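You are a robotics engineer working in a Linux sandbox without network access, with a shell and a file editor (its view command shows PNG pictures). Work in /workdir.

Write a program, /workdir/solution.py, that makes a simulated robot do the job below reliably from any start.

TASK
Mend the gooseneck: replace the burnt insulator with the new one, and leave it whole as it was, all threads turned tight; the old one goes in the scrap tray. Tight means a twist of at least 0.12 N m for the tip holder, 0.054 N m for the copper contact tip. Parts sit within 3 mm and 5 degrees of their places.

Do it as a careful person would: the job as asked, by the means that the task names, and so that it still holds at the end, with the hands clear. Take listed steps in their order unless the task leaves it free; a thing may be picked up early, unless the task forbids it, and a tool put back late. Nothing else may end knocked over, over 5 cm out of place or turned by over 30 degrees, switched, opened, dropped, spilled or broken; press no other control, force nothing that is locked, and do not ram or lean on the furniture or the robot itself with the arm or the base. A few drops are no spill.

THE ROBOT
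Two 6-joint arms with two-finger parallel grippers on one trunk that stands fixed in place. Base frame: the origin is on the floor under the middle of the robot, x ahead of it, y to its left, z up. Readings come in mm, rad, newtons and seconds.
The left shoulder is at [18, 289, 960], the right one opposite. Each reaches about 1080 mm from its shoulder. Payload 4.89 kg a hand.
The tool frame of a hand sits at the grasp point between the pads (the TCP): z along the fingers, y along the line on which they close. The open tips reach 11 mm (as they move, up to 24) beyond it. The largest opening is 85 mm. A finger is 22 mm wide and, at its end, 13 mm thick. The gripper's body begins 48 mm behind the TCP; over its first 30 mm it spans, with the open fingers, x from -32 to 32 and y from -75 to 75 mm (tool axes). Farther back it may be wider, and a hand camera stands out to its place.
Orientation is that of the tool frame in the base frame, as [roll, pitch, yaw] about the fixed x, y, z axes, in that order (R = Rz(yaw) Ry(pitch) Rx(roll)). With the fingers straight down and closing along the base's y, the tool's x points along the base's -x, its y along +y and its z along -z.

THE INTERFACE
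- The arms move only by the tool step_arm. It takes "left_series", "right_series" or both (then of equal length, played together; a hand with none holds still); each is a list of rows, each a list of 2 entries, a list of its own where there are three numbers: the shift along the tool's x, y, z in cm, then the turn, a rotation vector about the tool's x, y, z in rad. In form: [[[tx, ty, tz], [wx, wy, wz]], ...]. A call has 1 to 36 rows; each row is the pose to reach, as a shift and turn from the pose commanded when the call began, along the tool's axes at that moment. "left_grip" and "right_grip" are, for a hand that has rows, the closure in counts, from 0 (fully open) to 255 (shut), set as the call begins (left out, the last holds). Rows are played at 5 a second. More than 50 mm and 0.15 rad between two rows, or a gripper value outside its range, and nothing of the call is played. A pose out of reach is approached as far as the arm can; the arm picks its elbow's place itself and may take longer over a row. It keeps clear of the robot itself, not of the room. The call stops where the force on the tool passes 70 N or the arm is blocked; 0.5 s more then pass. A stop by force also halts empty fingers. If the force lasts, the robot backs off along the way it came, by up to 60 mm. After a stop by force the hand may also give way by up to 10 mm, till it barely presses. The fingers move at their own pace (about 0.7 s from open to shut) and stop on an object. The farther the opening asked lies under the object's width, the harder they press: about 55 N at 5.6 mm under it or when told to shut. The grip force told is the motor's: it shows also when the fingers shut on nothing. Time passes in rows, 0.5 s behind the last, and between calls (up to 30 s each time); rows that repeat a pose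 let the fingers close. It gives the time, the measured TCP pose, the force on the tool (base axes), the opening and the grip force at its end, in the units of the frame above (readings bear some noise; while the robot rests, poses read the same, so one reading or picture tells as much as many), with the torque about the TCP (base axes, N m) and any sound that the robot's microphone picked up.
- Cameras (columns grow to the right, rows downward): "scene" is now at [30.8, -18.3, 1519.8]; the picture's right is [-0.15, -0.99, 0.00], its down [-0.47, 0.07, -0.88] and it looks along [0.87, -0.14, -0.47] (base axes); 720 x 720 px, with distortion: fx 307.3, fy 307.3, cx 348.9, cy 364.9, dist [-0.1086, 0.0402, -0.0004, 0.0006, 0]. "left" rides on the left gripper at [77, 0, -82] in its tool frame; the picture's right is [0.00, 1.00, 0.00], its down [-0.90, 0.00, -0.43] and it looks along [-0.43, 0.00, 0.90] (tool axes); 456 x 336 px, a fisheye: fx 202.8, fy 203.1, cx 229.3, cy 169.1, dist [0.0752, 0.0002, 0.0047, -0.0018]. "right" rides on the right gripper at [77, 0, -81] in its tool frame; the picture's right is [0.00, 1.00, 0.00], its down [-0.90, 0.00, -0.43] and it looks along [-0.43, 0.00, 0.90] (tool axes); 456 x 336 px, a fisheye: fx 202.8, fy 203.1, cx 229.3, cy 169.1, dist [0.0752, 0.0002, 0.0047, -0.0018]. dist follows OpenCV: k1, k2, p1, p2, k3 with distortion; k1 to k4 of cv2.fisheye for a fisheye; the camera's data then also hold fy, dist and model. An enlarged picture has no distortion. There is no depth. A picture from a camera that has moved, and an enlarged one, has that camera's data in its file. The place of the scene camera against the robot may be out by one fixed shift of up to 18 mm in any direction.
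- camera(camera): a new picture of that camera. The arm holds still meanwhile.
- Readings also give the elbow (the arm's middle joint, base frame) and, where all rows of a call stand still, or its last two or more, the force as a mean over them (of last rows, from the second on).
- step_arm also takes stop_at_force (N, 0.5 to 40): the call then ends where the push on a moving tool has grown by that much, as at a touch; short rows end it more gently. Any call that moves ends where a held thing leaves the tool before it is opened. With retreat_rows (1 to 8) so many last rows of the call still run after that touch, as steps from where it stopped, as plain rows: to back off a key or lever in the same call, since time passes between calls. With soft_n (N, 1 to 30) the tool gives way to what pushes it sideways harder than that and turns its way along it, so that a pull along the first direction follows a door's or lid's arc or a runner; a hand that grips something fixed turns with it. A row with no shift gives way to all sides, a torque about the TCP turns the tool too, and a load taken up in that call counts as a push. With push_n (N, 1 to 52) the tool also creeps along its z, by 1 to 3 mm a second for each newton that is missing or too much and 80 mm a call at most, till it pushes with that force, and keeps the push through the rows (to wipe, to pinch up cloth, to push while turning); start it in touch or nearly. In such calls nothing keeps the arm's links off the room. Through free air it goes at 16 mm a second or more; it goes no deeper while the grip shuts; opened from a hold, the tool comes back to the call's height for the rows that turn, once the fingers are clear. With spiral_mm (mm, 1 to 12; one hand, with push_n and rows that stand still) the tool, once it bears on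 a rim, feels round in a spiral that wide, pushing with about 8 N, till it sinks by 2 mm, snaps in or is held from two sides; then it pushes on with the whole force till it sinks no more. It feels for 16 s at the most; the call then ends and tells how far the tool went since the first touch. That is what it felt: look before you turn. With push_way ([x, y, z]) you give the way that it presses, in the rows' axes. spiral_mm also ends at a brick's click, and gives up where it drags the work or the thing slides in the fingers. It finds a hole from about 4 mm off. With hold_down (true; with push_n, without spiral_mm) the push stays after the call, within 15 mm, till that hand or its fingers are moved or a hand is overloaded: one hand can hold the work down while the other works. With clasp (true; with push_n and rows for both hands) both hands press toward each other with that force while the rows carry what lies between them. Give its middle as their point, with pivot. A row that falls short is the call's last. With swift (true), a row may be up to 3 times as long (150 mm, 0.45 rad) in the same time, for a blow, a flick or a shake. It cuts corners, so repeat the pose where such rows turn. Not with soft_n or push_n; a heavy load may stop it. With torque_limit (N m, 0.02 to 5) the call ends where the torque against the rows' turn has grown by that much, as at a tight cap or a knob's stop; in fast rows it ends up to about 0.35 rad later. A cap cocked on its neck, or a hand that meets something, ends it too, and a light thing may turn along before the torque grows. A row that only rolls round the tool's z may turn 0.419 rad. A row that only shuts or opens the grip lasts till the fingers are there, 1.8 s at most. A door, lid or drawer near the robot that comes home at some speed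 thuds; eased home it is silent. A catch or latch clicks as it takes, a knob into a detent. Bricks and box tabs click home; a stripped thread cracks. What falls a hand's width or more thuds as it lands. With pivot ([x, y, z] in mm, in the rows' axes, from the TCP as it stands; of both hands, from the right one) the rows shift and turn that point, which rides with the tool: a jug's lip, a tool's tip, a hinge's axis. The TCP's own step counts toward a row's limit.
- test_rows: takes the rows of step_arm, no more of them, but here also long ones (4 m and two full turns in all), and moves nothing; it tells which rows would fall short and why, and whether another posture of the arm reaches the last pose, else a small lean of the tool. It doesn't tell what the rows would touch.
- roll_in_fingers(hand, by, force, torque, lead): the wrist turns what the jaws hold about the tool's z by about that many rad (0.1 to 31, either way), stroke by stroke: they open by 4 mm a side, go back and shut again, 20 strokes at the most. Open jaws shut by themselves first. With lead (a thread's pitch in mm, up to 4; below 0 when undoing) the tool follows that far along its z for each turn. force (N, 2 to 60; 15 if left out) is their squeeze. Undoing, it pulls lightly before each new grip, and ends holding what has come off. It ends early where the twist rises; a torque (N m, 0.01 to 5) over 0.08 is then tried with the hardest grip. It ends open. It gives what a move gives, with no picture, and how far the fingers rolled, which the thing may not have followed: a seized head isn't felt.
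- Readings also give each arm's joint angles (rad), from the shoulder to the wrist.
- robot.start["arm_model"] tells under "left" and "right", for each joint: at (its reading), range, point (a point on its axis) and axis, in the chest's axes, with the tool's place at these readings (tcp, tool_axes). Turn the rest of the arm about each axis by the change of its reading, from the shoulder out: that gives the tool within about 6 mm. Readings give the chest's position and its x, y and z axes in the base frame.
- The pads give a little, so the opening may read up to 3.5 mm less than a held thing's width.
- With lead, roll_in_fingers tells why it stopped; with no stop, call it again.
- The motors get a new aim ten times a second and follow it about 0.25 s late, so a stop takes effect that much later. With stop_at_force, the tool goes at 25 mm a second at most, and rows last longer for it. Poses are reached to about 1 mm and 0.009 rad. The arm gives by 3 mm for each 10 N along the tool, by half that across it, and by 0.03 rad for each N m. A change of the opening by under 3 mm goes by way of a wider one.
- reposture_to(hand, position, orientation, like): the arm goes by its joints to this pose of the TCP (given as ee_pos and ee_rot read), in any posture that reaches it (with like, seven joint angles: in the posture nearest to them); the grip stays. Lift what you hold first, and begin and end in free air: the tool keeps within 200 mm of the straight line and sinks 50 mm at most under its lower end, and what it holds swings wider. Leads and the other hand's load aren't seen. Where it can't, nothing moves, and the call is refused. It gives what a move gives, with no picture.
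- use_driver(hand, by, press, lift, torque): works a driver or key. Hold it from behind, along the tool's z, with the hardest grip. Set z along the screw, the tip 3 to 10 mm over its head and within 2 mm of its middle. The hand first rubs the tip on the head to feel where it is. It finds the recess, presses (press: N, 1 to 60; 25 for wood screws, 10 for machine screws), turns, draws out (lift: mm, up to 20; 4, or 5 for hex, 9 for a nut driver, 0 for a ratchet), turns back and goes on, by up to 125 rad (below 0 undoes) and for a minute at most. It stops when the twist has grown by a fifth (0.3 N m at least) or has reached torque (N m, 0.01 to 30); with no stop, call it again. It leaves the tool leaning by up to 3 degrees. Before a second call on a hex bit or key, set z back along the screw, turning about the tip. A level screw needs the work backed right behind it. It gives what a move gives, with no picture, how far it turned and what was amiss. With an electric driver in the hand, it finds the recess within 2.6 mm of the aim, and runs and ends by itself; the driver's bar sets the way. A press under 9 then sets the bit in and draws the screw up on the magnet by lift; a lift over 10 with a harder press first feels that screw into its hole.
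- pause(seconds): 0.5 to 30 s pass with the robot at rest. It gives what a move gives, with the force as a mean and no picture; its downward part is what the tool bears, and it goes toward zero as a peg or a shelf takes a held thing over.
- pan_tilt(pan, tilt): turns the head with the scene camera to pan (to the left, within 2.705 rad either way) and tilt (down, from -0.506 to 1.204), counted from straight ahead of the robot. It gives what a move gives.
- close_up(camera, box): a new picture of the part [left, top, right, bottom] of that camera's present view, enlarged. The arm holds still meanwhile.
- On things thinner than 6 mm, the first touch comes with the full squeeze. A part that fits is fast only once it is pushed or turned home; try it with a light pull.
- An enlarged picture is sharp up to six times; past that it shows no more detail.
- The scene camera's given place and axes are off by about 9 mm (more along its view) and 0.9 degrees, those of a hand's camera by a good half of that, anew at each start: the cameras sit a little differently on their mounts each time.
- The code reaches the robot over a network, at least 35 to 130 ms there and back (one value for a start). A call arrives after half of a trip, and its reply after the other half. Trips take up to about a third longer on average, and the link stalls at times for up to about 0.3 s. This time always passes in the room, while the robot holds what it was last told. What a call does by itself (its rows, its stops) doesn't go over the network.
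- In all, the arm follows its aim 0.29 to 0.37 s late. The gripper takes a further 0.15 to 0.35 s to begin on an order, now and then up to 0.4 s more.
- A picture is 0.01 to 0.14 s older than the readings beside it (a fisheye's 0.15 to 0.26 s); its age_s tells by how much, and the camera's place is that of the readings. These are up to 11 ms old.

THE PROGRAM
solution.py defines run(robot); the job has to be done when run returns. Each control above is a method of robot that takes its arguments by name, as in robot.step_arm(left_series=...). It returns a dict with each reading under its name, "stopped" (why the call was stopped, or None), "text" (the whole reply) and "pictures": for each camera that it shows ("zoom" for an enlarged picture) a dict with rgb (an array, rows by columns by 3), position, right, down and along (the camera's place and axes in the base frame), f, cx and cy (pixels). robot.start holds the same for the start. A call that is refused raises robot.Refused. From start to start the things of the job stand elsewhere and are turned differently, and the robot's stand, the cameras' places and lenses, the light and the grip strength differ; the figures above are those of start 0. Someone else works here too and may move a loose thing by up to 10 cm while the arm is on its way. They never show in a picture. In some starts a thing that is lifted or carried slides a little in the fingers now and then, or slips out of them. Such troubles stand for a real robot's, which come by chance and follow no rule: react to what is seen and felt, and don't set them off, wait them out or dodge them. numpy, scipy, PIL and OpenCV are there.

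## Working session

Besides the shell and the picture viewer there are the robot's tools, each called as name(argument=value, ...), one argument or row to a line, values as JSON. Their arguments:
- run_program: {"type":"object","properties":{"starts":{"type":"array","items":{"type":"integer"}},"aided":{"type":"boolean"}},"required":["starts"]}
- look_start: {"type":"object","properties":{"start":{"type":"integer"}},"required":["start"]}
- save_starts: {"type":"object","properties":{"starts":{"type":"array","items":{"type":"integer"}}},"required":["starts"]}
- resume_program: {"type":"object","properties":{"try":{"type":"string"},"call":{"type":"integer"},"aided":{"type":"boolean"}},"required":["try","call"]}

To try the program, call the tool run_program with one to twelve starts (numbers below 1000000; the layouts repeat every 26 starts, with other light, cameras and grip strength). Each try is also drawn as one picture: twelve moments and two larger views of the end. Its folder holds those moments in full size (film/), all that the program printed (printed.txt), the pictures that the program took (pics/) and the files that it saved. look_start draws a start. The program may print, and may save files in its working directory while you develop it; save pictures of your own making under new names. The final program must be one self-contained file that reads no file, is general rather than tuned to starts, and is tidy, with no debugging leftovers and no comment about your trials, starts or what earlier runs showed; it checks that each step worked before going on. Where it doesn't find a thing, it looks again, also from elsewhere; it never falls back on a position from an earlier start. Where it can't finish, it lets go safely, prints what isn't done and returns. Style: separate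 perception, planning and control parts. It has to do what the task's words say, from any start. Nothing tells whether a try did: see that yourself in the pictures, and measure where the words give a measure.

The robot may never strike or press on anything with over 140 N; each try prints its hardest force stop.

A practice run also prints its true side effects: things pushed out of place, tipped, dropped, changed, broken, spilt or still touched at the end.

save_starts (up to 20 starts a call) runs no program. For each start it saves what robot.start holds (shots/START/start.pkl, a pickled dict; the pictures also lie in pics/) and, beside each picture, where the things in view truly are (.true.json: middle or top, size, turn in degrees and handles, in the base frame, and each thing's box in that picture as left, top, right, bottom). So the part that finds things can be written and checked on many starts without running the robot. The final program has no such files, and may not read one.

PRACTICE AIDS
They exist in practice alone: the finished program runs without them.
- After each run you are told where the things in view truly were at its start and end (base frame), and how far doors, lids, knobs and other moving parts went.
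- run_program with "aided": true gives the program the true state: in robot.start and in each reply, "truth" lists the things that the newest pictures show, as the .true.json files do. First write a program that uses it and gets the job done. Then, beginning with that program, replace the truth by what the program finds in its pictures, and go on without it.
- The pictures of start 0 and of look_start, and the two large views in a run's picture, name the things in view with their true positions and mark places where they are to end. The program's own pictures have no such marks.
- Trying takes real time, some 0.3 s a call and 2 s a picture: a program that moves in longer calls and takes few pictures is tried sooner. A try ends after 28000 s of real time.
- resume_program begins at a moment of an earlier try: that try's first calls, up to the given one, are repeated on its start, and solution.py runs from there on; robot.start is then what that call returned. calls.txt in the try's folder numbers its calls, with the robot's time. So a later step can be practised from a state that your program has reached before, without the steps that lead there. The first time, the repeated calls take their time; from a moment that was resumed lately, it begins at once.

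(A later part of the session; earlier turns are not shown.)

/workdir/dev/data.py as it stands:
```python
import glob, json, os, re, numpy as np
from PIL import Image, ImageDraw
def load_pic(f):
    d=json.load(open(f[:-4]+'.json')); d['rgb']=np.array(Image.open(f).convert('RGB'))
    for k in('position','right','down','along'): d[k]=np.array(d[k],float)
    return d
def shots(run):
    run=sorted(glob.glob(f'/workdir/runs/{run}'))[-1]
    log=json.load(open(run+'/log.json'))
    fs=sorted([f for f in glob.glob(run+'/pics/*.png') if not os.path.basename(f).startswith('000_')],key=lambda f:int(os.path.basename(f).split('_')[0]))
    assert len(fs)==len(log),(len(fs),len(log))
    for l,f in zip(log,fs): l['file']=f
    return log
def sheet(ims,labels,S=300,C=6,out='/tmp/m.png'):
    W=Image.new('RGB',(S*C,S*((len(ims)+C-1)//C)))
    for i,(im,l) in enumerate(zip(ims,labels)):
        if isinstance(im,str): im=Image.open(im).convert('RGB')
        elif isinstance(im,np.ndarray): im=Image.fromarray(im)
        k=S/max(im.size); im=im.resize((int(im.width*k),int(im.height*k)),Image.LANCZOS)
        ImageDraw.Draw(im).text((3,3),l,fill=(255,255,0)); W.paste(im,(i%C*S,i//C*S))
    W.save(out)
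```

```bash
cd /workdir/dev; for f in t2 t3 t4 t5 t6 t7 t8; do echo "## $f"; cat $f.py; done
```

```text
## t2
from t1 import *
def fixture(d):
    noz=Turned([(0,d['r']),(d['zt'],d['r']),(88,d['rt'])],[(0,d['r']),(88,d['rt']),(88,d['ri'])],bore=d['ri'])
    sc=[circle(d['rs'],d['hs'],(d['cx']+i*d['sx'],j*d['sy'])) for i in(1,-1) for j in(1,-1)]
    return Group((noz,132),(Slab(d['L'],d['W'],d['H'],(d['cx'],0),sc),0))
D=dict(r=13.5,zt=62,rt=10,ri=7.5,rs=6.5,hs=18,cx=57,sx=60,sy=35,L=150,W=100,H=10)
if __name__=='__main__':
    ims=[];lab=[]
    for run in('014_start1','014_start14'):
        L=shots(run); N=np.array(truth(L[0],'nozzle')['centre'],float); mount=np.zeros(6)
        V=[view(l,mount) for l in L if l['tag']=='calib']; F=fixture(D)
        def place(x):
            mount[:]=x[4:]; return upright(x)
        x=np.r_[N[0],N[1],740,-math.pi/2,np.zeros(6)]
        x=refine(V,F,place,x,[1e-2,1e-2,1e-2,1e-4,4,4,4,.01,.01,.01],[15]*4+[10]*3+[6,6,4,4,2.5,2.5,1.5,1.5])
        print(x.round(3),[support(v,F,place(x)) for v in V])
        for v in V: ims.append(draw(v,F,place(x),2)); lab.append('')
    sheet(ims[1:4]+ims[5:],lab,660,3)
## t3
from t2 import *
np.set_printoptions(precision=3,suppress=True,linewidth=160)
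D.update(W=90,L=150,sy=33,sx=62,zt=66,ri=7,cx=56)
S=[]
for run in('014_start1','014_start14','014_start9','014_start12','013_start18','013_start0'):
    L=shots(run); N=np.array(truth(L[0],'nozzle')['centre'],float); mount=np.zeros(6)
    V=[view(l,mount) for l in L if l['tag']=='calib'][-5:]
    S.append(dict(run=run,V=V,mount=mount,x=np.r_[N[0],N[1],740,-math.pi/2,np.zeros(6)]))
def refit(reaches,free=False):
    F=fixture(D)
    for s in S:
        def place(x):
            s['mount'][:]=x[4:]; return upright(x)
        x=refine(s['V'],F,place,s['x'],[5,5,5,.05,4,4,4,.01,.01,.01] if free else [1e-2,1e-2,1e-2,1e-4,4,4,4,.01,.01,.01],reaches,anchor=np.r_[s['x'][:4],np.zeros(6)])
        if free: print(s['run'],x[:4]-s['x'][:4],x[4:],np.array([support(v,F,place(x)) for v in s['V']]))
        else: s['x'][4:]=x[4:]
def total(reach):
    F=fixture(D); return np.mean([support(v,F,upright(s['x']),reach) for s in S for v in s['V']])
for it,(reach,st) in enumerate([(10,2),(6,1.5),(4,1),(3,.5),(2,.4),(2,.2),(1.5,.1),(1.5,.1)]):
    refit([15]*4+[10]*3+[6,6] if it==0 else [reach,reach,reach/2,reach/2])
    best=total(reach)
    for k in D:
        step=st*(0.3 if k in('r','rt','ri','rs') else 1)
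        for sg in(1,-1):
            while True:
                D[k]+=sg*step; t=total(reach)
                if t>best: best=t
                else: D[k]-=sg*step; break
    print(reach,best,{k:round(v,2) for k,v in D.items()},flush=True)
refit([2,1.5,1.2,1.2,1.2],True)
F=fixture(D); sheet([draw(v,F,upright(s['x'])) for s in S[:2] for v in s['V'][1:]],['']*6,660,3)
## t4
from t2 import *
import core,glob
np.set_printoptions(precision=3,suppress=True,linewidth=160)
D.update({'r': 13.5, 'zt': 68., 'rt': 10.0, 'ri': 7.2, 'rs': 5.7, 'hs': 12.4, 'cx': 55., 'sx': 61.8, 'sy': 32.8, 'L': 149.6, 'W': 89.7, 'H': 6.2})
F=fixture(D)
for run in sorted(glob.glob('/workdir/runs/01[34]*')):
    run=run.split('/')[-1]
    L=shots(run); N=np.array(truth(L[0],'nozzle')['centre'],float); mount=np.zeros(6)
    V=[view(l,mount) for l in L if l['tag']=='calib'][-5:]; f0=[v.focal.copy() for v in V]
    def place(x):
        mount[:]=x[4:10]
        for v,f in zip(V,f0): v.focal=f*(1+x[10])
        return upright(x)
    x0=np.r_[N[0],N[1],740,-math.pi/2,np.zeros(7)]
    x=refine(V,F,place,x0,[1e-2,1e-2,1e-2,1e-4,4,4,8,.01,.01,.01,1e-6],[15]*4+[10]*3+[6,6,4])
    x=refine(V,F,place,x,[5,5,5,.05,4,4,8,.01,.01,.01,1e-6],[4,3,2,2,1.5,1.2,1.2,1.2,1.2],anchor=x0); s1=np.mean([support(v,F,place(x)) for v in V])
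    y=refine(V,F,place,x,[5,5,5,.05,4,4,8,.01,.01,.01,1e-2],[2,2,1.5,1.2,1.2,1.2,1.2],anchor=x0); s2=np.mean([support(v,F,place(y)) for v in V])
    print(run,(x-x0)[:7],round(s1,3),'|',(y-x0)[:3],round(y[10],4),round(s2,3))
## t5
from t2 import *
import core,glob,pickle
np.set_printoptions(precision=3,suppress=True,linewidth=160)
D.update({'r': 13.5, 'zt': 68., 'rt': 10.0, 'ri': 7.2, 'rs': 5.7, 'hs': 12.4, 'cx': 55., 'sx': 61.8, 'sy': 32.8, 'L': 149.6, 'W': 89.7, 'H': 6.2})
F=fixture(D); M={}
for run in sorted(glob.glob('/workdir/runs/01[34]*')):
    run=run.split('/')[-1]
    L=shots(run); N=np.array(truth(L[0],'nozzle')['centre'],float); mount=np.zeros(6)
    V=[view(l,mount) for l in L if l['tag'] in('calib','neck nozzle') or l['tag']=='survey' and 'zoom' in l['file']]
    def place(x):
        mount[:]=x[4:10]
        return upright(x)
    x0=np.r_[N[0],N[1],740,-math.pi/2,np.zeros(6)]
    x=refine(V,F,place,x0,[1e-2,1e-2,1e-2,1e-4,4,4,8,.01,.01,.01],[25]*4+[15]*4+[10]*3+[6,6,4,3,2,2,1.5,1.2,1.2]); M[run]=x[4:].copy()
    x=refine(V,F,place,x,[5,5,5,.05,4,4,8,.01,.01,.01],[4,3,2,2,1.5,1.2,1.2,1.2,1.2],anchor=x0); s1=np.mean([support(v,F,place(x)) for v in V])
    print(run,(x-x0)[:7],round(s1,3))
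pickle.dump(M,open('mounts.pkl','wb'))
## t6
from t1 import *
import pickle,sys,glob
np.set_printoptions(precision=2,suppress=True,linewidth=160)
M=pickle.load(open('mounts.pkl','rb'))
def ring(d): return Turned([(0,d['r']),(d['h'],d['r'])],[(z,r) for z in(0,d['h']) for r in(d['r'],d['b'])],d['b'])
def holder(d): return Turned([(0,d['r']),(d['hh'],d['r']),(d['h'],d['r'])],[(0,4),(d['hh'],d['r']),(d['h'],d['r']),(d['h'],d['b'])],d['b'],(0,d['hh'],d['af']))
def tip(d): return Turned([(0,d['rt']),(7,d['rt']),(7,d['r']),(d['hh'],d['r']),(d['zc'],d['r']),(d['zm'],d['rm']),(d['h'],d['re'])],[(0,d['rt']),(d['hh'],d['r']),(d['h'],d['re']),(d['h'],d['b'])],0,(7,d['hh'],d['af']))
P={'green':(ring,dict(r=10,b=7,h=8)),'sleeve':(ring,dict(r=10,b=7,h=16)),'diffuser':(ring,dict(r=10,b=7,h=14)),'new':(ring,dict(r=13.5,b=7,h=14)),'burnt':(ring,dict(r=13.5,b=7,h=14)),
 'holder':(holder,dict(r=6.3,b=4.5,h=32,hh=10,af=17)),'copper':(tip,dict(rt=3.7,r=5.5,hh=17,zc=25,zm=31,rm=4.6,h=37,re=2.5,b=.7,af=11))}
def tilted(pose0):
    return lambda x: pose0@Pose(x[:3],turn([x[3],x[4],0])@turn(UP*x[5]))
if __name__=='__main__':
  ims=[]
  for name,(make,D) in P.items():
    S=[]
    for run in ('013_start18','013_start0','013_start3','013_start20','013_start7'):
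        for l in shots(run):
            if l['tag'] in(f'hover {name}',f'hand {name} put',f'hand {name} fit') and l['side']=='right':
                t=truth(l,name); v=view(l,M[run]); F=make(D); p=np.r_[t['centre'][:2],t['foot_top_z'][0]]
                sh=lattice(span(2,.4),span(2,.4),span(1,1))
                c=[(scan(v,F,upright([*p,a]),sh,3),a) for a in (np.arange(12)*math.pi/36 if F.hexagon else [0])]
                sc,a=max(c,key=lambda c:c[0].max()); S.append(dict(v=v,pl=tilted(upright([*(p+sh[sc.argmax()]),a])),x=np.zeros(6),tag=l['tag']))
    def total(reach):
        F=make(D); return np.mean([support(s['v'],F,s['pl'](s['x']),reach) for s in S])
    for reach,st in [(5,.4),(4,.2),(3,.1),(3,.1),(2,.05),(2,.05)]:
        for s in S: s['x']=refine([s['v']],make(D),s['pl'],s['x'],[1,1,.1,.001,.001,.1],[reach]*2+[reach/2]*2,np.zeros(6))
        best=total(reach)
        for k in D:
            if k=='h': continue
            for sg in(1,-1):
                while True:
                    step=st*(3 if k[0]=='z' else 1)
                    D[k]+=sg*step; t=total(reach)
                    if t>best: best=t
                    else: D[k]-=sg*step; break
    print(name,round(best,2),{k:round(v,2) for k,v in D.items()},flush=True)
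    for s in [[s for s in S if 'hover' in s['tag']][0],[s for s in S if 'hand' in s['tag']][0]] if name!='burnt' else S[:1]: ims.append(draw(s['v'],make(D),s['pl'](s['x']))[100:-100,100:-100])
  sheet(ims,['']*20,490,4)
## t7
from t1 import *
import pickle,core
M=pickle.load(open('mounts.pkl','rb'))
def boxes(opening):
    half = opening / 2
    B = [((-32, -75, -78), (32, 75, -48))]
    for near, far, depth, back, tip in ((half, half+13, 11, -14, 24), (half, half+24, 14, -30, -4),(half*0.5, min(half+45, 75), 20, -48, -26)):
        B += [((-depth, near, back), (depth, far, tip)), ((-depth, -far, back), (depth, -near, tip))]
    return np.array(B, float)
core.gripper_boxes=boxes
ims=[];lab=[]
for run in ('014_start1','014_start14','014_start9','014_start24','013_start0','013_start21'):
    L=shots(run); N=np.array(truth(L[0],'nozzle')['centre'],float)
    for l in [l for l in L if l['tag'] in('survey','calib wide') and 'zoom' not in l['file']][:3]:
        v=view(l,M[run]); G=lattice(span(400,3),span(550,3),[0])*[-1,-1,0]+[N[0],N[1],740]
        c=v.rgb[v.index(v.project(G))]*v.sees(G)[:,None]; ims.append(np.uint8(c.reshape(len(span(400,3)),-1,3))); lab.append(run)
sheet(ims,lab,480,4)
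## t8
from t1 import *
import pickle,core,glob
from t6 import P,ring,holder,tip
from t2 import fixture,D
np.set_printoptions(precision=2,suppress=True,linewidth=170)
M=pickle.load(open('mounts.pkl','rb'))
core.View._find_edges=lambda s:None
def boxes(opening):
    half = opening / 2
    B = [((-32, -75, -78), (32, 75, -48))]
    for near, far, depth, back, tip in ((half, half+13, 11, -14, 24), (half, half+24, 14, -30, -4),(half*0.5, min(half+45, 75), 20, -48, -26)):
        B += [((-depth, near, back), (depth, far, tip)), ((-depth, -far, back), (depth, -near, tip))]
    return np.array(B, float)
core.gripper_boxes=boxes
def tone(c,w):
    t=np.log((c+4)/(w+4)); return np.stack([t.mean(-1),t[...,0]-t[...,1],t[...,2]-t[...,1]],-1)
R={}; ims=[];lab=[]
for run in sorted(M):
    L=shots(run); N=np.array(truth(L[0],'nozzle')['centre'],float)
    for l in L:
        w=l['tag'].split()
        if w[0] in('hover','placed','found') and l['side']=='right':
            try: t=truth(l,w[1])
            except: continue
            if t['centre'][2]>790 or t['centre'][2]<700: continue
            v=view(l,M[run]); c=np.array(t['centre'],float); r=min(t['size'][:2])/2*0.85
            u=v.project(c); rad=r*v.focal[0]/v.camera.to_local(c)[2]
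            yy,xx=np.indices(v.rgb.shape[:2]); m=np.hypot(xx-u[0],yy-u[1])<rad
            if m.sum()<50: continue
            wood=np.median(v.rgb[:330].reshape(-1,3),0)
            if wood[2]>wood[0]: continue
            T=tone(v.rgb[m],wood); R.setdefault(w[1]+('*' if w[0]=='found' else ''),[]).append([np.percentile(T[:,0],70),*np.median(T[:,1:],0)])
    l=[l for l in L if l['tag'] in('survey',) and 'zoom' not in l['file']][0]
    v=view(l,M[run]); G=lattice(span(400,4),span(550,4),[0])*[-1,-1,0]+[N[0],N[1],740]
    seen=v.sees(G); c=v.rgb[v.index(v.project(G))]; near=np.linalg.norm(G[:,:2]-N[:2],axis=1)<170
    wood=np.median(c[near&seen],0); T=tone(c,wood); sh=(len(span(400,4)),-1)
    q=lambda dx,dy: np.median(T[np.linalg.norm(G[:,:2]-N[:2]-[dx,dy],axis=1)<12],0)
    print(run,wood.round(),'plate',q(-35,-55),'block',q(20,-230),'tray',q(0,350),'floor',q(-250,0),q(-330,100),'far',q(-100,450),q(0,-450))
    ims.append(np.uint8(np.clip(128+(T[:,1]-T[:,2])*400,0,255)*seen).reshape(sh)[...,None].repeat(3,2)); lab.append(run)
for k,a in sorted(R.items()): a=np.array(a); print(k,len(a),a.min(0),np.median(a,0),a.max(0))
sheet(ims,lab,390,5)
```

```bash
cd /workdir; python3 -c "
import pickle,json
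s=pickle.load(open('shots/0/start.pkl','rb'))
print(s.keys())
for k,p in s['pictures'].items(): print(k,{a:(b if a!='rgb' else b.shape) for a,b in p.items()})
print(json.dumps(s['arm_model']['right'])[:1500])
"; ls shots/0 shots/0/pics; cat shots/0/pics/000_scene.true.json; ls runs/013_start0 runs/013_start0/film
```

```text
dict_keys(['stopped', 'text', 't', 'left_ee_pos', 'left_ee_rot', 'left_force', 'left_torque', 'left_opening', 'left_gripper_force', 'left_joint angles', 'left_elbow', 'right_ee_pos', 'right_ee_rot', 'right_force', 'right_torque', 'right_opening', 'right_gripper_force', 'right_joint angles', 'right_elbow', 'chest position', 'chest axes', 'head pan, tilt', 'pictures', 'arm_model'])
scene {'position': array([  30.8,  -18.3, 1519.8]), 'right': array([-0.1549, -0.9879,  0.    ]), 'down': array([-0.468 ,  0.0734, -0.8807]), 'along': array([ 0.87  , -0.1365, -0.4737]), 'f': 307.3, 'cx': 348.9, 'cy': 364.9, 'fy': 307.3, 'dist': array([-0.1086,  0.0402, -0.0004,  0.0006,  0.    ]), 'model': 'radial', 'age_s': 0.038, 'rgb': (720, 720, 3)}
right {'position': array([ 422.7, -255.2, 1265. ]), 'right': array([ 1.1e-03,  1.0e+00, -4.0e-04]), 'down': array([ 9.029e-01, -9.000e-04,  4.299e-01]), 'along': array([ 4.299e-01, -7.000e-04, -9.029e-01]), 'f': 202.8, 'cx': 229.3, 'cy': 169.1, 'fy': 203.1, 'dist': array([ 0.0752,  0.0002,  0.0047, -0.0018]), 'model': 'fisheye', 'age_s': 0.225, 'rgb': (336, 456, 3)}
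left {'position': array([ 470.5,  121.7, 1219.9]), 'right': array([ 7.e-04,  1.e+00, -8.e-04]), 'down': array([ 9.028e-01, -3.000e-04,  4.301e-01]), 'along': array([ 0.4301, -0.0011, -0.9028]), 'f': 202.8, 'cx': 229.3, 'cy': 169.1, 'fy': 203.1, 'dist': array([ 0.0752,  0.0002,  0.0047, -0.0018]), 'model': 'fisheye', 'age_s': 0.218, 'rgb': (336, 456, 3)}
{"at": [0.07016, -0.0939, 0.0, 1.55596, 1.46206, 1.5708, 0.07069], "range": [[-2.96706, 2.96706], [-1.65806, 1.95477], [0.0, 0.0], [0.03491, 2.86234], [-1.15192, 4.76475], [-2.96706, 2.96706], [-3.05433, 3.05433]], "point": [[60.0, -420.0, 0.0], [50.3, -282.3, 0.0], [50.3, -282.3, 0.0], [19.7, -415.8, 423.1], [408.5, -388.5, 465.7], [399.6, -261.8, 465.7], [499.3, -254.8, 365.7]], "axis": [[0.0, 0.0, 1.0], [-0.0701, 0.9975, 0.0], [0.0, 0.0, 0.0], [-0.0701, 0.9975, 0.0], [0.0701, -0.9975, 0.0], [-0.9975, -0.0701, 0.0], [0.0, 0.0001, -1.0]], "slides": [false, false, false, false, false, false, false], "tcp": [499.3, -254.8, 223.6], "tool_axes": [[-1.0, 0.0004, 0.0], [0.0004, 1.0, 0.0001], [0.0, 0.0001, -1.0]]}
shots/0:
pics
start.pkl

shots/0/pics:
000_left.json
000_left.png
000_left.true.json
000_right.json
000_right.png
000_right.true.json
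000_scene.json
000_scene.png
000_scene.true.json
{"time_s": 0.0, "things": [{"name": "new insulator", "centre": [793.0, -211.0, 747.0], "size": [28.0, 27.0, 14.0], "yaw": -23.0, "tilt": 0, "foot_top_z": [740.0, 754.0], "box": [364, 445, 372, 454]}, {"name": "long nozzle", "centre": [890.0, -140.0, 916.0], "size": [27.0, 26.0, 88.0], "yaw": -90.0, "tilt": 0, "foot_top_z": [872.0, 960.0], "box": [340, 383, 348, 408]}, {"name": "burnt insulator", "centre": [890.0, -140.0, 865.0], "size": [28.0, 27.0, 14.0], "yaw": -90.0, "tilt": 0, "foot_top_z": [858.0, 872.0], "box": [340, 407, 348, 411]}, {"name": "neck scrap", "top": [890.0, 210.0, 744.0], "size": [124.0, 94.0], "yaw": -90.0}]}runs/013_start0:
calls.txt
film
film.png
log.json
pics
printed.txt
solution.py

runs/013_start0/film:
00_0s.png
01_27s.png
02_53s.png
03_92s.png
04_120s.png
05_150s.png
06_191s.png
07_244s.png
08_303s.png
09_427s.png
10_544s.png
11_681s.png
```

View /workdir/start0/pics/000_scene.png

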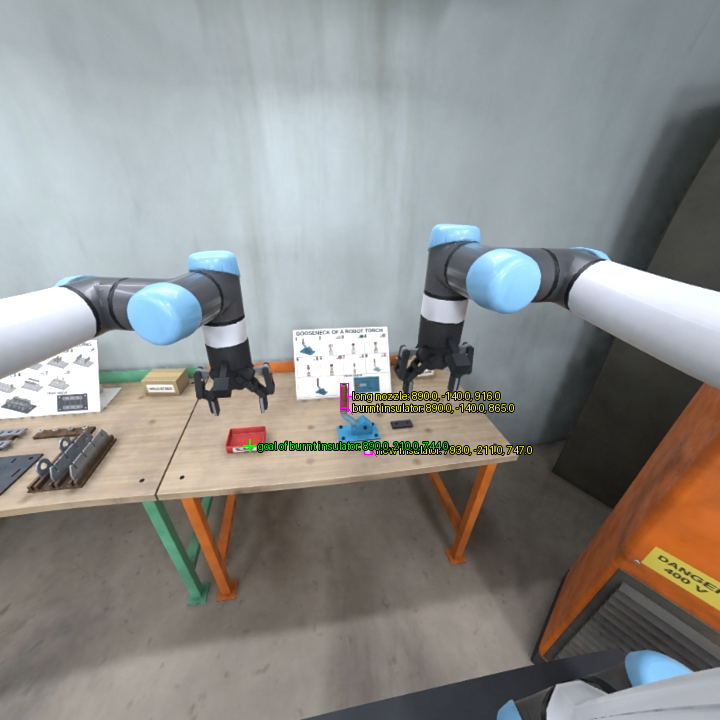

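```bash
cd /workdir/dev; python3 -c "
from data import *
L=shots('013_start0')
print(len(L)); print([(i,l['tag']) for i,l in enumerate(L)])
idx=[0,1,3,5,12,13,14,16,17,18,19,21,22,23,24,25,27,28,29,31,32,33,37,38]
sheet([L[i]['file'] for i in idx],[str(i)+' '+L[i]['tag'] for i in idx],320,6)
"
```

```text
84
[(0, 'survey'), (1, 'survey'), (2, 'calib wide'), (3, 'calib'), (4, 'calib wide'), (5, 'calib'), (6, 'calib wide'), (7, 'calib'), (8, 'calib wide'), (9, 'calib'), (10, 'calib wide'), (11, 'calib'), (12, 'calib'), (13, 'neck nozzle'), (14, 'hand nozzle 0'), (15, 'hand nozzle lifted'), (16, 'hand nozzle put'), (17, 'placed nozzle'), (18, 'neck copper'), (19, 'hand copper 0'), (20, 'hand copper lifted'), (21, 'block'), (22, 'hand copper put'), (23, 'placed copper'), (24, 'neck diffuser'), (25, 'hand diffuser 0'), (26, 'hand diffuser lifted'), (27, 'hand diffuser put'), (28, 'placed diffuser'), (29, 'neck holder'), (30, 'hand holder 0'), (31, 'hand holder lifted'), (32, 'hand holder put'), (33, 'placed holder'), (34, 'neck sleeve'), (35, 'hand sleeve 0'), (36, 'hand sleeve lifted'), (37, 'hand sleeve put'), (38, 'placed sleeve'), (39, 'neck green'), (40, 'hand green 0'), (41, 'hand green lifted'), (42, 'hand green put'), (43, 'placed green'), (44, 'neck burnt'), (45, 'hand burnt 0'), (46, 'hand burnt lifted'), (47, 'hand burnt put'), (48, 'placed burnt'), (49, 'wide new'), (50, 'hover new'), (51, 'hand new 0'), (52, 'hand new fit'), (53, 'wide green'), (54, 'hover green'), (55, 'hand green 0'), (56, 'hand green fit'), (57, 'wide sleeve'), (58, 'hover sleeve'), (59, 'hand sleeve 0'), (60, 'hand sleeve fit'), (61, 'wide holder'), (62, 'hover holder'), (63, 'hand holder 0'), (64, 'hand holder fit'), (65, 'wide diffuser'), (66, 'hover diffuser'), (67, 'hand diffuser 0'), (68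, 'hand diffuser fit'), (69, 'wide copper'), (70, 'hover copper'), (71, 'hand copper 0'), (72, 'hand copper fit'), (73, 'wide nozzle'), (74, 'hover nozzle'), (75, 'hand nozzle 0'), (76, 'hand nozzle fit'), (77, 'done'), (78, 'wide burnt'), (79, 'hover burnt'), (80, 'hand burnt 0'), (81, 'tray'), (82, 'hand burnt put'), (83, 'placed burnt')]
```

View /tmp/m.png

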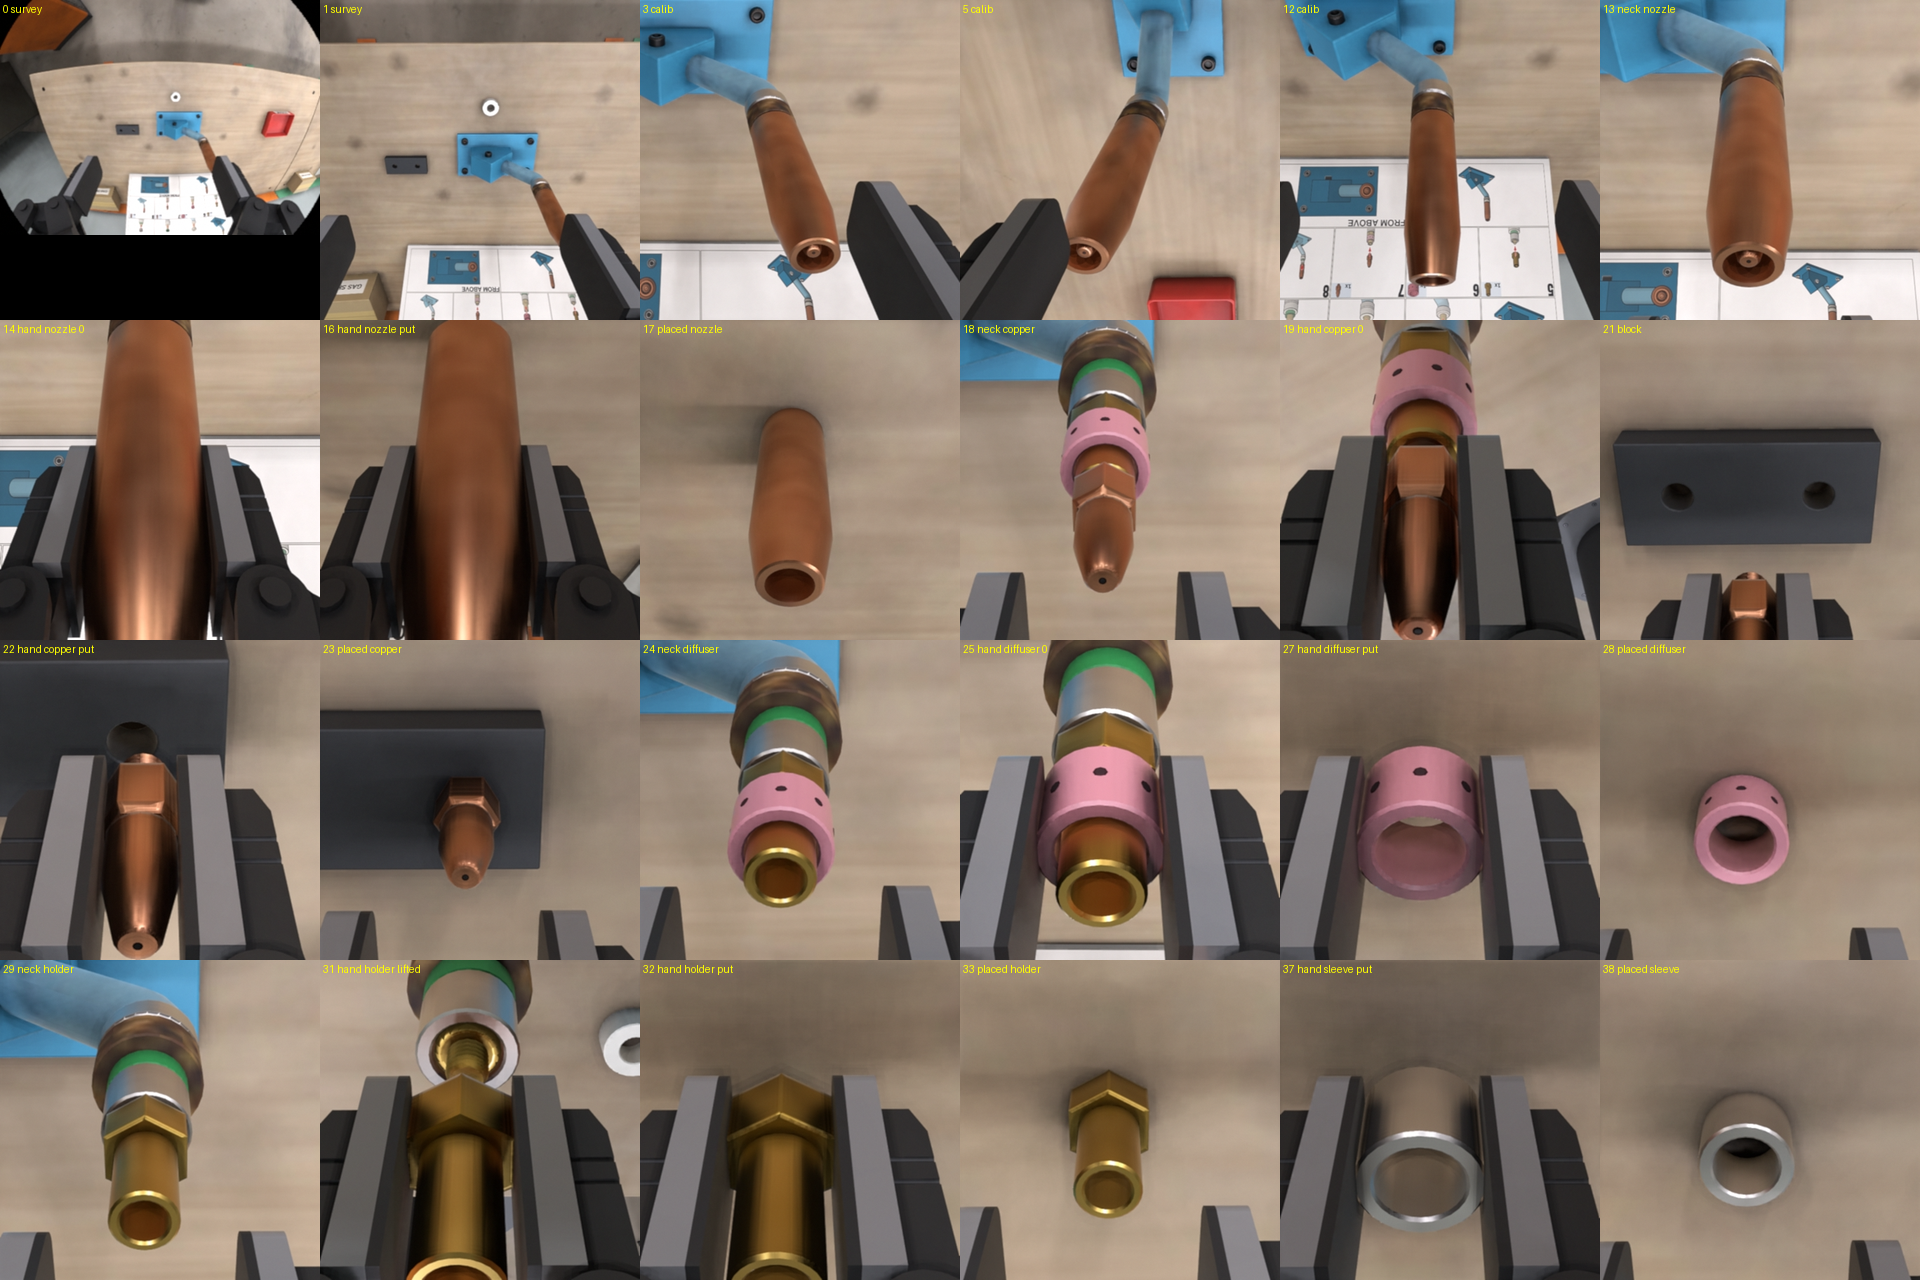

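```bash
cd /workdir; ls runs/013_start0/pics | head -8; cat runs/013_start0/pics/001*.json; echo; cat runs/013_start0/pics/002*.json; echo; cat runs/013_start0/pics/020*.json; echo; grep -H -E "SLIDE|MOVED|TROUBLE|heard|BAD|odd|hit" runs/013_*/printed.txt | cut -c1-260
```

```text
000_left.json
000_left.png
000_right.json
000_right.png
000_scene.json
000_scene.png
002_right.json
002_right.png

{"position": [664.9, -260.2, 1181.3], "right": [0.0008, 1.0, -0.0004], "down": [0.9031, -0.0006, 0.4295], "along": [0.4295, -0.0006, -0.9031], "f": 202.8, "cx": 229.3, "cy": 169.1, "fy": 203.1, "dist": [0.0752, 0.0002, 0.0047, -0.0018], "model": "fisheye", "age_s": 0.218}

runs/013_start0/printed.txt:   t 35.3 heard: pop
runs/013_start15/printed.txt:   t 33.7 heard: pop
runs/013_start15/printed.txt:hit on way to holder: t=367.9 p=[680.5  -9.6 777.1] yaw=0.00 F=[0.9, -0.4, -0.6] open=34.8 gf=0.0
runs/013_start15/printed.txt:odd grip holder: t=378.1 p=[682.9  -5.4 777.3] yaw=0.00 F=[-6.1, 14.9, 60.1] open=14.1 gf=21.0
runs/013_start15/printed.txt:TROUBLE stopped in row 2 (right hand): the force on the tool passed its limit at 70 N (the readings are from after the stop); the commanded pose is now the measured one
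runs/013_start16/printed.txt:   t 36.1 heard: pop
runs/013_start16/printed.txt:   t 42.9 heard: thud
runs/013_start16/printed.txt:SLIDE nozzle put t 42.9 [ 7.   0.1 17.6] -> [15.9 -0.8 44.5] tilt 0 3 open 27.0 at [823.0, -421.0, 785.0]
runs/013_start16/printed.txt:TROUBLE dropped
runs/013_start18/printed.txt:   t 35.5 heard: pop
runs/013_start18/printed.txt:SLIDE copper put t 132.3 [-0.4  0.1 14. ] -> [ 0.5 -0.1 15.5] tilt 0 0 open 12.3 at [859.0, -398.0, 777.0]
runs/013_start18/printed.txt:SLIDE green fit t 356.1 [ 0.4 -0.3 21.5] -> [ 0.6  0.1 19.1] tilt 0 0 open 19.1 at [839.0, -190.0, 915.0]
runs/013_start18/printed.txt:MOVED burnt [729.  21. 747.] [680. -49. 747.] t 659.5 {'name': 'burnt insulator', 'centre': [680.0, -49.0, 747.0], 'size': [28.0, 27.0, 14.0], 'yaw': -85.0, 'tilt': 0, 'foot_top_z': [740.0, 754.0]}
runs/013_start2/printed.txt:   t 34.8 heard: pop
runs/013_start2/printed.txt:SLIDE copper lifted t 114.0 [ 0.2 -0.3 14.9] -> [ 0.1  0.3 13.6] tilt 0 0 open 12.6 at [790.0, -41.0, 959.0]
runs/013_start2/printed.txt:BAD PUT {'name': 'tip holder', 'centre': [679.0, -117.0, 756.0], 'size': [17.0, 20.0, 32.0], 'yaw': 150.0, 'tilt': 0, 'foot_top_z': [740.0, 772.0]} [ 680. -120.]
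runs/013_start2/printed.txt:hit on way to sleeve: t=374.9 p=[679.3  41.9 776.6] yaw=0.00 F=[-0.9, -0.6, 1.1] open=37.9 gf=0.0
runs/013_start2/printed.txt:TROUBLE stopped in row 1 (right hand): the force on the tool passed its limit at 70 N (the readings are from after the stop); the commanded pose is now the measured one
runs/013_start20/printed.txt:   t 34.1 heard: pop
runs/013_start20/printed.txt:odd grip new: t=301.1 p=[ 646.1 -447.3  765.3] yaw=0.00 F=[0.3, 0.7, 0.4] open=19.6 gf=0.1
runs/013_start20/printed.txt:SLIDE new fit t 310.6 [  7.3 -55.6  18.5] -> [ 152.  -311.4  189.1] tilt 0 0 open 19.6 at [639.0, -503.0, 747.0]
runs/013_start20/printed.txt:TROUBLE dropped
runs/013_start21/printed.txt:   t 33.6 heard: pop
runs/013_start21/printed.txt:TROUBLE stopped in row 5 (right hand): the held thing left the tool; the commanded pose is now the measured one
runs/013_start23/printed.txt:   t 33.6 heard: pop
runs/013_start23/printed.txt:BAD PUT {'name': 'burnt insulator', 'centre': [732.0, 27.0, 747.0], 'size': [28.0, 27.0, 14.0], 'yaw': -89.0, 'tilt': 0, 'foot_top_z': [740.0, 754.0]} [730.  20.]
runs/013_start23/printed.txt:hit on way to sleeve: t=346.9 p=[730.5 -11.1 776.6] yaw=-0.00 F=[0.3, -0.9, 1.4] open=38.1 gf=0.0
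runs/013_start23/printed.txt:odd grip sleeve: t=352.7 p=[730.4 -13.7 764. ] yaw=-0.00 F=[0.3, 0.5, 1.7] open=28.7 gf=35.6
runs/013_start23/printed.txt:TROUBLE stopped in row 2 (right hand): the held thing left the tool; the commanded pose is now the measured one
runs/013_start3/printed.txt:   t 36.4 heard: pop
runs/013_start5/printed.txt:   t 34.6 heard: pop
runs/013_start5/printed.txt:SLIDE copper lifted t 113.9 [-0.4 -0.2 13.7] -> [-0.1  0.2 15.2] tilt 0 1 open 12.5 at [840.0, -141.0, 957.0]
runs/013_start5/printed.txt:odd grip burnt: t=647.0 p=[731.5  19.9 764.5] yaw=0.00 F=[-0.5, -0.1, -0.5] open=28.4 gf=29.6
runs/013_start7/printed.txt:   t 36.3 heard: pop
runs/013_start7/printed.txt:SLIDE copper lifted t 114.0 [-0.3 -0.4 13.3] -> [-0.4  0.1 14.9] tilt 0 0 open 12.6 at [839.0, -140.0, 957.0]
runs/013_start8/printed.txt:   t 34.9 heard: popcat: 'runs/013_start0/pics/001*.json': No such file or directory
cat: 'runs/013_start0/pics/020*.json': No such file or directory
```

```bash
cd /workdir; cat runs/013_start0/printed.txt | cut -c1-250; head -30 runs/013_start0/calls.txt | cut -c1-200; cat dev/e7.py | head -80
```

```text
   t 35.3 heard: pop
pulled: t=35.3 p=[ 890.6 -140.5 1029.1] yaw=-0.01 F=[0.1, 0.5, -1.4] open=27.4 gf=54.0
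break copper -0.073 12.3
undone copper 5
break holder -0.023 16.8
undone holder 5
fit new: dz=0.4 dxy=[-0.8 -0.7] dt=9 ): it sank and bears again, or is held fro [890.0, -141.0, 865.0] 0
fit green: dz=-0.2 dxy=[-0.8 -0.6] dt=8 ): it sank and bears again, or is held fro [890.0, -141.0, 876.0] 0
fit sleeve: dz=0.4 dxy=[-0.4  0.1] dt=6 ): it sank and bears again, or is held fro [890.0, -140.0, 888.0] 0
fit holder: dz=-0.6 dxy=[0.1 0.1] dt=16 ): it sank and bears again, or is held fro [890.0, -140.0, 917.0] 0
screwed holder total 25.8 [-0.02, 0.08, 0.17, 0.19, 0.2] open 17.7 [890.0, -140.0, 912.0] -100.0 t 473.4
fit diffuser: dz=0.5 dxy=[-0.2 -0.3] dt=15 ): it sank and bears again, or is held fro [890.0, -140.0, 913.0] 0
fit copper: dz=-0.5 dxy=[-0.4  0.1] dt=12 ): it sank and bears again, or is held fro [890.0, -140.0, 945.0] 1
screwed copper total 25.5 [0.13, 0.24, 0.22, 0.19, 0.2] open 14.3 [890.0, -140.0, 940.0] -45.0 t 612.2
fit nozzle: dz=13.3 dxy=[-0.1 -0.1] dt=13 None [890.0, -140.0, 929.0] 0
1 2.5 s step_arm
2 2.6 s camera
3 2.6 s close_up
4 4.7 s step_arm
5 4.8 s camera
6 4.8 s close_up
7 8.1 s step_arm
8 8.2 s camera
9 8.2 s close_up
10 13.3 s step_arm
11 14.6 s step_arm
12 14.7 s camera
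13 14.7 s close_up
14 17.0 s step_arm
15 17.1 s camera
16 17.1 s close_up
17 21.8 s step_arm
18 21.9 s camera
19 21.9 s close_up
20 23.6 s step_arm
21 23.7 s close_up
22 25.4 s step_arm
23 25.4 s close_up
24 27.3 s step_arm
25 28.2 s step_arm
26 29.1 s step_arm
27 31.2 s step_arm
28 31.2 s close_up
29 35.3 s step_arm
30 35.4 s close_up
def T(x,name):
    return np.array([t for k,t in x.truth.items() if name in k][0]['centre'],float)
def flat(P): return np.array([P[0],P[1],0.])
def over(R,P,z,yaw=0,hi=975):
    R.go([*R.p[:2],max(R.p[2],hi)],fine=False); R.go([P[0],P[1],max(hi,z)],down(yaw),fine=False); R.go([P[0],P[1],z])
def put(x,R,P,z,w,hi=975):
    over(R,P,z+5,hi=hi); R.go([P[0],P[1],z-5],step=1,stop_at_force=3); R.width(w+12)
def take(x,R,name,w,z):
    R.width(w+14); P=T(x,name); over(R,P,830); x.cam('right'); P=T(x,name); tr(x,name); R.at([P[0],P[1],z]); R.width(w-6,'took '+name)
def fit(x,R,N,name,zrim,zseat):
    over(R,N,zrim+6,hi=max(975,zrim+10)); R.at(N+Z*(zrim+4)); x.look('left',N+Z*(zrim-24),35); tr(x,name)
    R.go(N+Z*(zseat-3),step=1.5,stop_at_force=3,tag='fit '+name)
    if R.pos[2]>zseat+3:
        R.call([[[0,0,0],[0,0,0]]]*3,push_n=5,spiral_mm=3); x.show('right','spiral'); R.sync()
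    tr(x,name)

def tz(x,R,n=3):
    r=R.call([[[0,0,0],[0,0,0]]]*n); return r['right_torque'][2]
def curve(x,R,step,n,stop,tag):
    out=[]
    for k in range(n):
        r=R.call([[[0,0,0],[0,0,step/2]]]+[[[0,0,0],[0,0,step]]]*3); R.R=R.R@Rot.from_rotvec([0,0,step]).as_matrix()
        out.append(r['right_torque'][2])
        if 'heard' in r['text'] or r['stopped']: x.show('right','!')
        if abs(out[-1])>stop: break
    print(tag,'step',step,out,'F',r['right_force'],'open',r['right_opening'])
def undo(x,R,N,w,name):
    for k in range(8):
        if k: R.width(w+10); spin(R,5.236); R.at(N+Z*R.p[2]); R.width(w-6)
        spin(R,-5.236+(0.2 if k==0 else 0),1.25)
        if k<3: continue
        p=R.p.copy(); z0=R.pos[2]; R.go(p+Z*3,fine=False,step=1.5,hold=2,tag='pull')
        if x.last['right_force'][2]>-2.5 and R.pos[2]-z0>1.5: break
        R.go(p,fine=False)
    R.go(R.p+Z*10,step=3); x.cam('right'); tr(x,name)
def screw(x,R,N,w,name,lim,mode):
    R.at(N+Z*R.p[2]); R.go(R.p-Z*25,step=1,stop_at_force=3,tag='touch'); x.cam('right'); tr(x,name)
    R.width(w+10); R.go(R.p,down(-2.618-0.0 if 0 else yaw_of(R.R))) ; R.width(w-6)
    for k in range(8):
        if k: R.width(w+10); spin(R,-5.236); R.at(N+Z*R.pos[2]); R.width(w-6)
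        if mode==0 or k==0: r=spin(R,5.236,0,rate=0.2,push_n=3,torque_limit=lim,tag='in push')
        else: r=spin(R,5.236,1.25,rate=0.2,torque_limit=lim,tag='in')
        if r['stopped']: break
    x.cam('right'); tr(x,name)
def run(robot):
    x=X(robot); R=H(x,'right')
    N=flat(T(x,'nozzle')); B=N+[20,-230,0]; mode=int(N[1]!=-190)
    R.go(N+Z*1010,down()); R.width(40); R.at(N+Z*930); R.width(20)
    R.go(N+Z*1030,step=8); put(x,R,N+[-100,-120,0],798,27,hi=1030)
    R.go([*R.p[:2],1000]); R.go(N+Z*1000,down(-1.4)); R.go(N+Z*1000,down(-2.618)); R.width(22); R.at(N+Z*954)
    print('noise',[tz(x,R) for k in range(6)],[x.note(robot.pause(seconds=1))['right_torque'][2] for k in range(6)])
    R.width(6); curve(x,R,-0.025,8,1,'tip break'); undo(x,R,N,12,'copper')
    screw(x,R,N,12,'copper',0.05,mode)
    curve(x,R,0.03,25,0.7,'tip tighten'); x.cam('right'); tr(x,'copper')
    curve(x,R,-0.03,15,2,'tip loosen')
```

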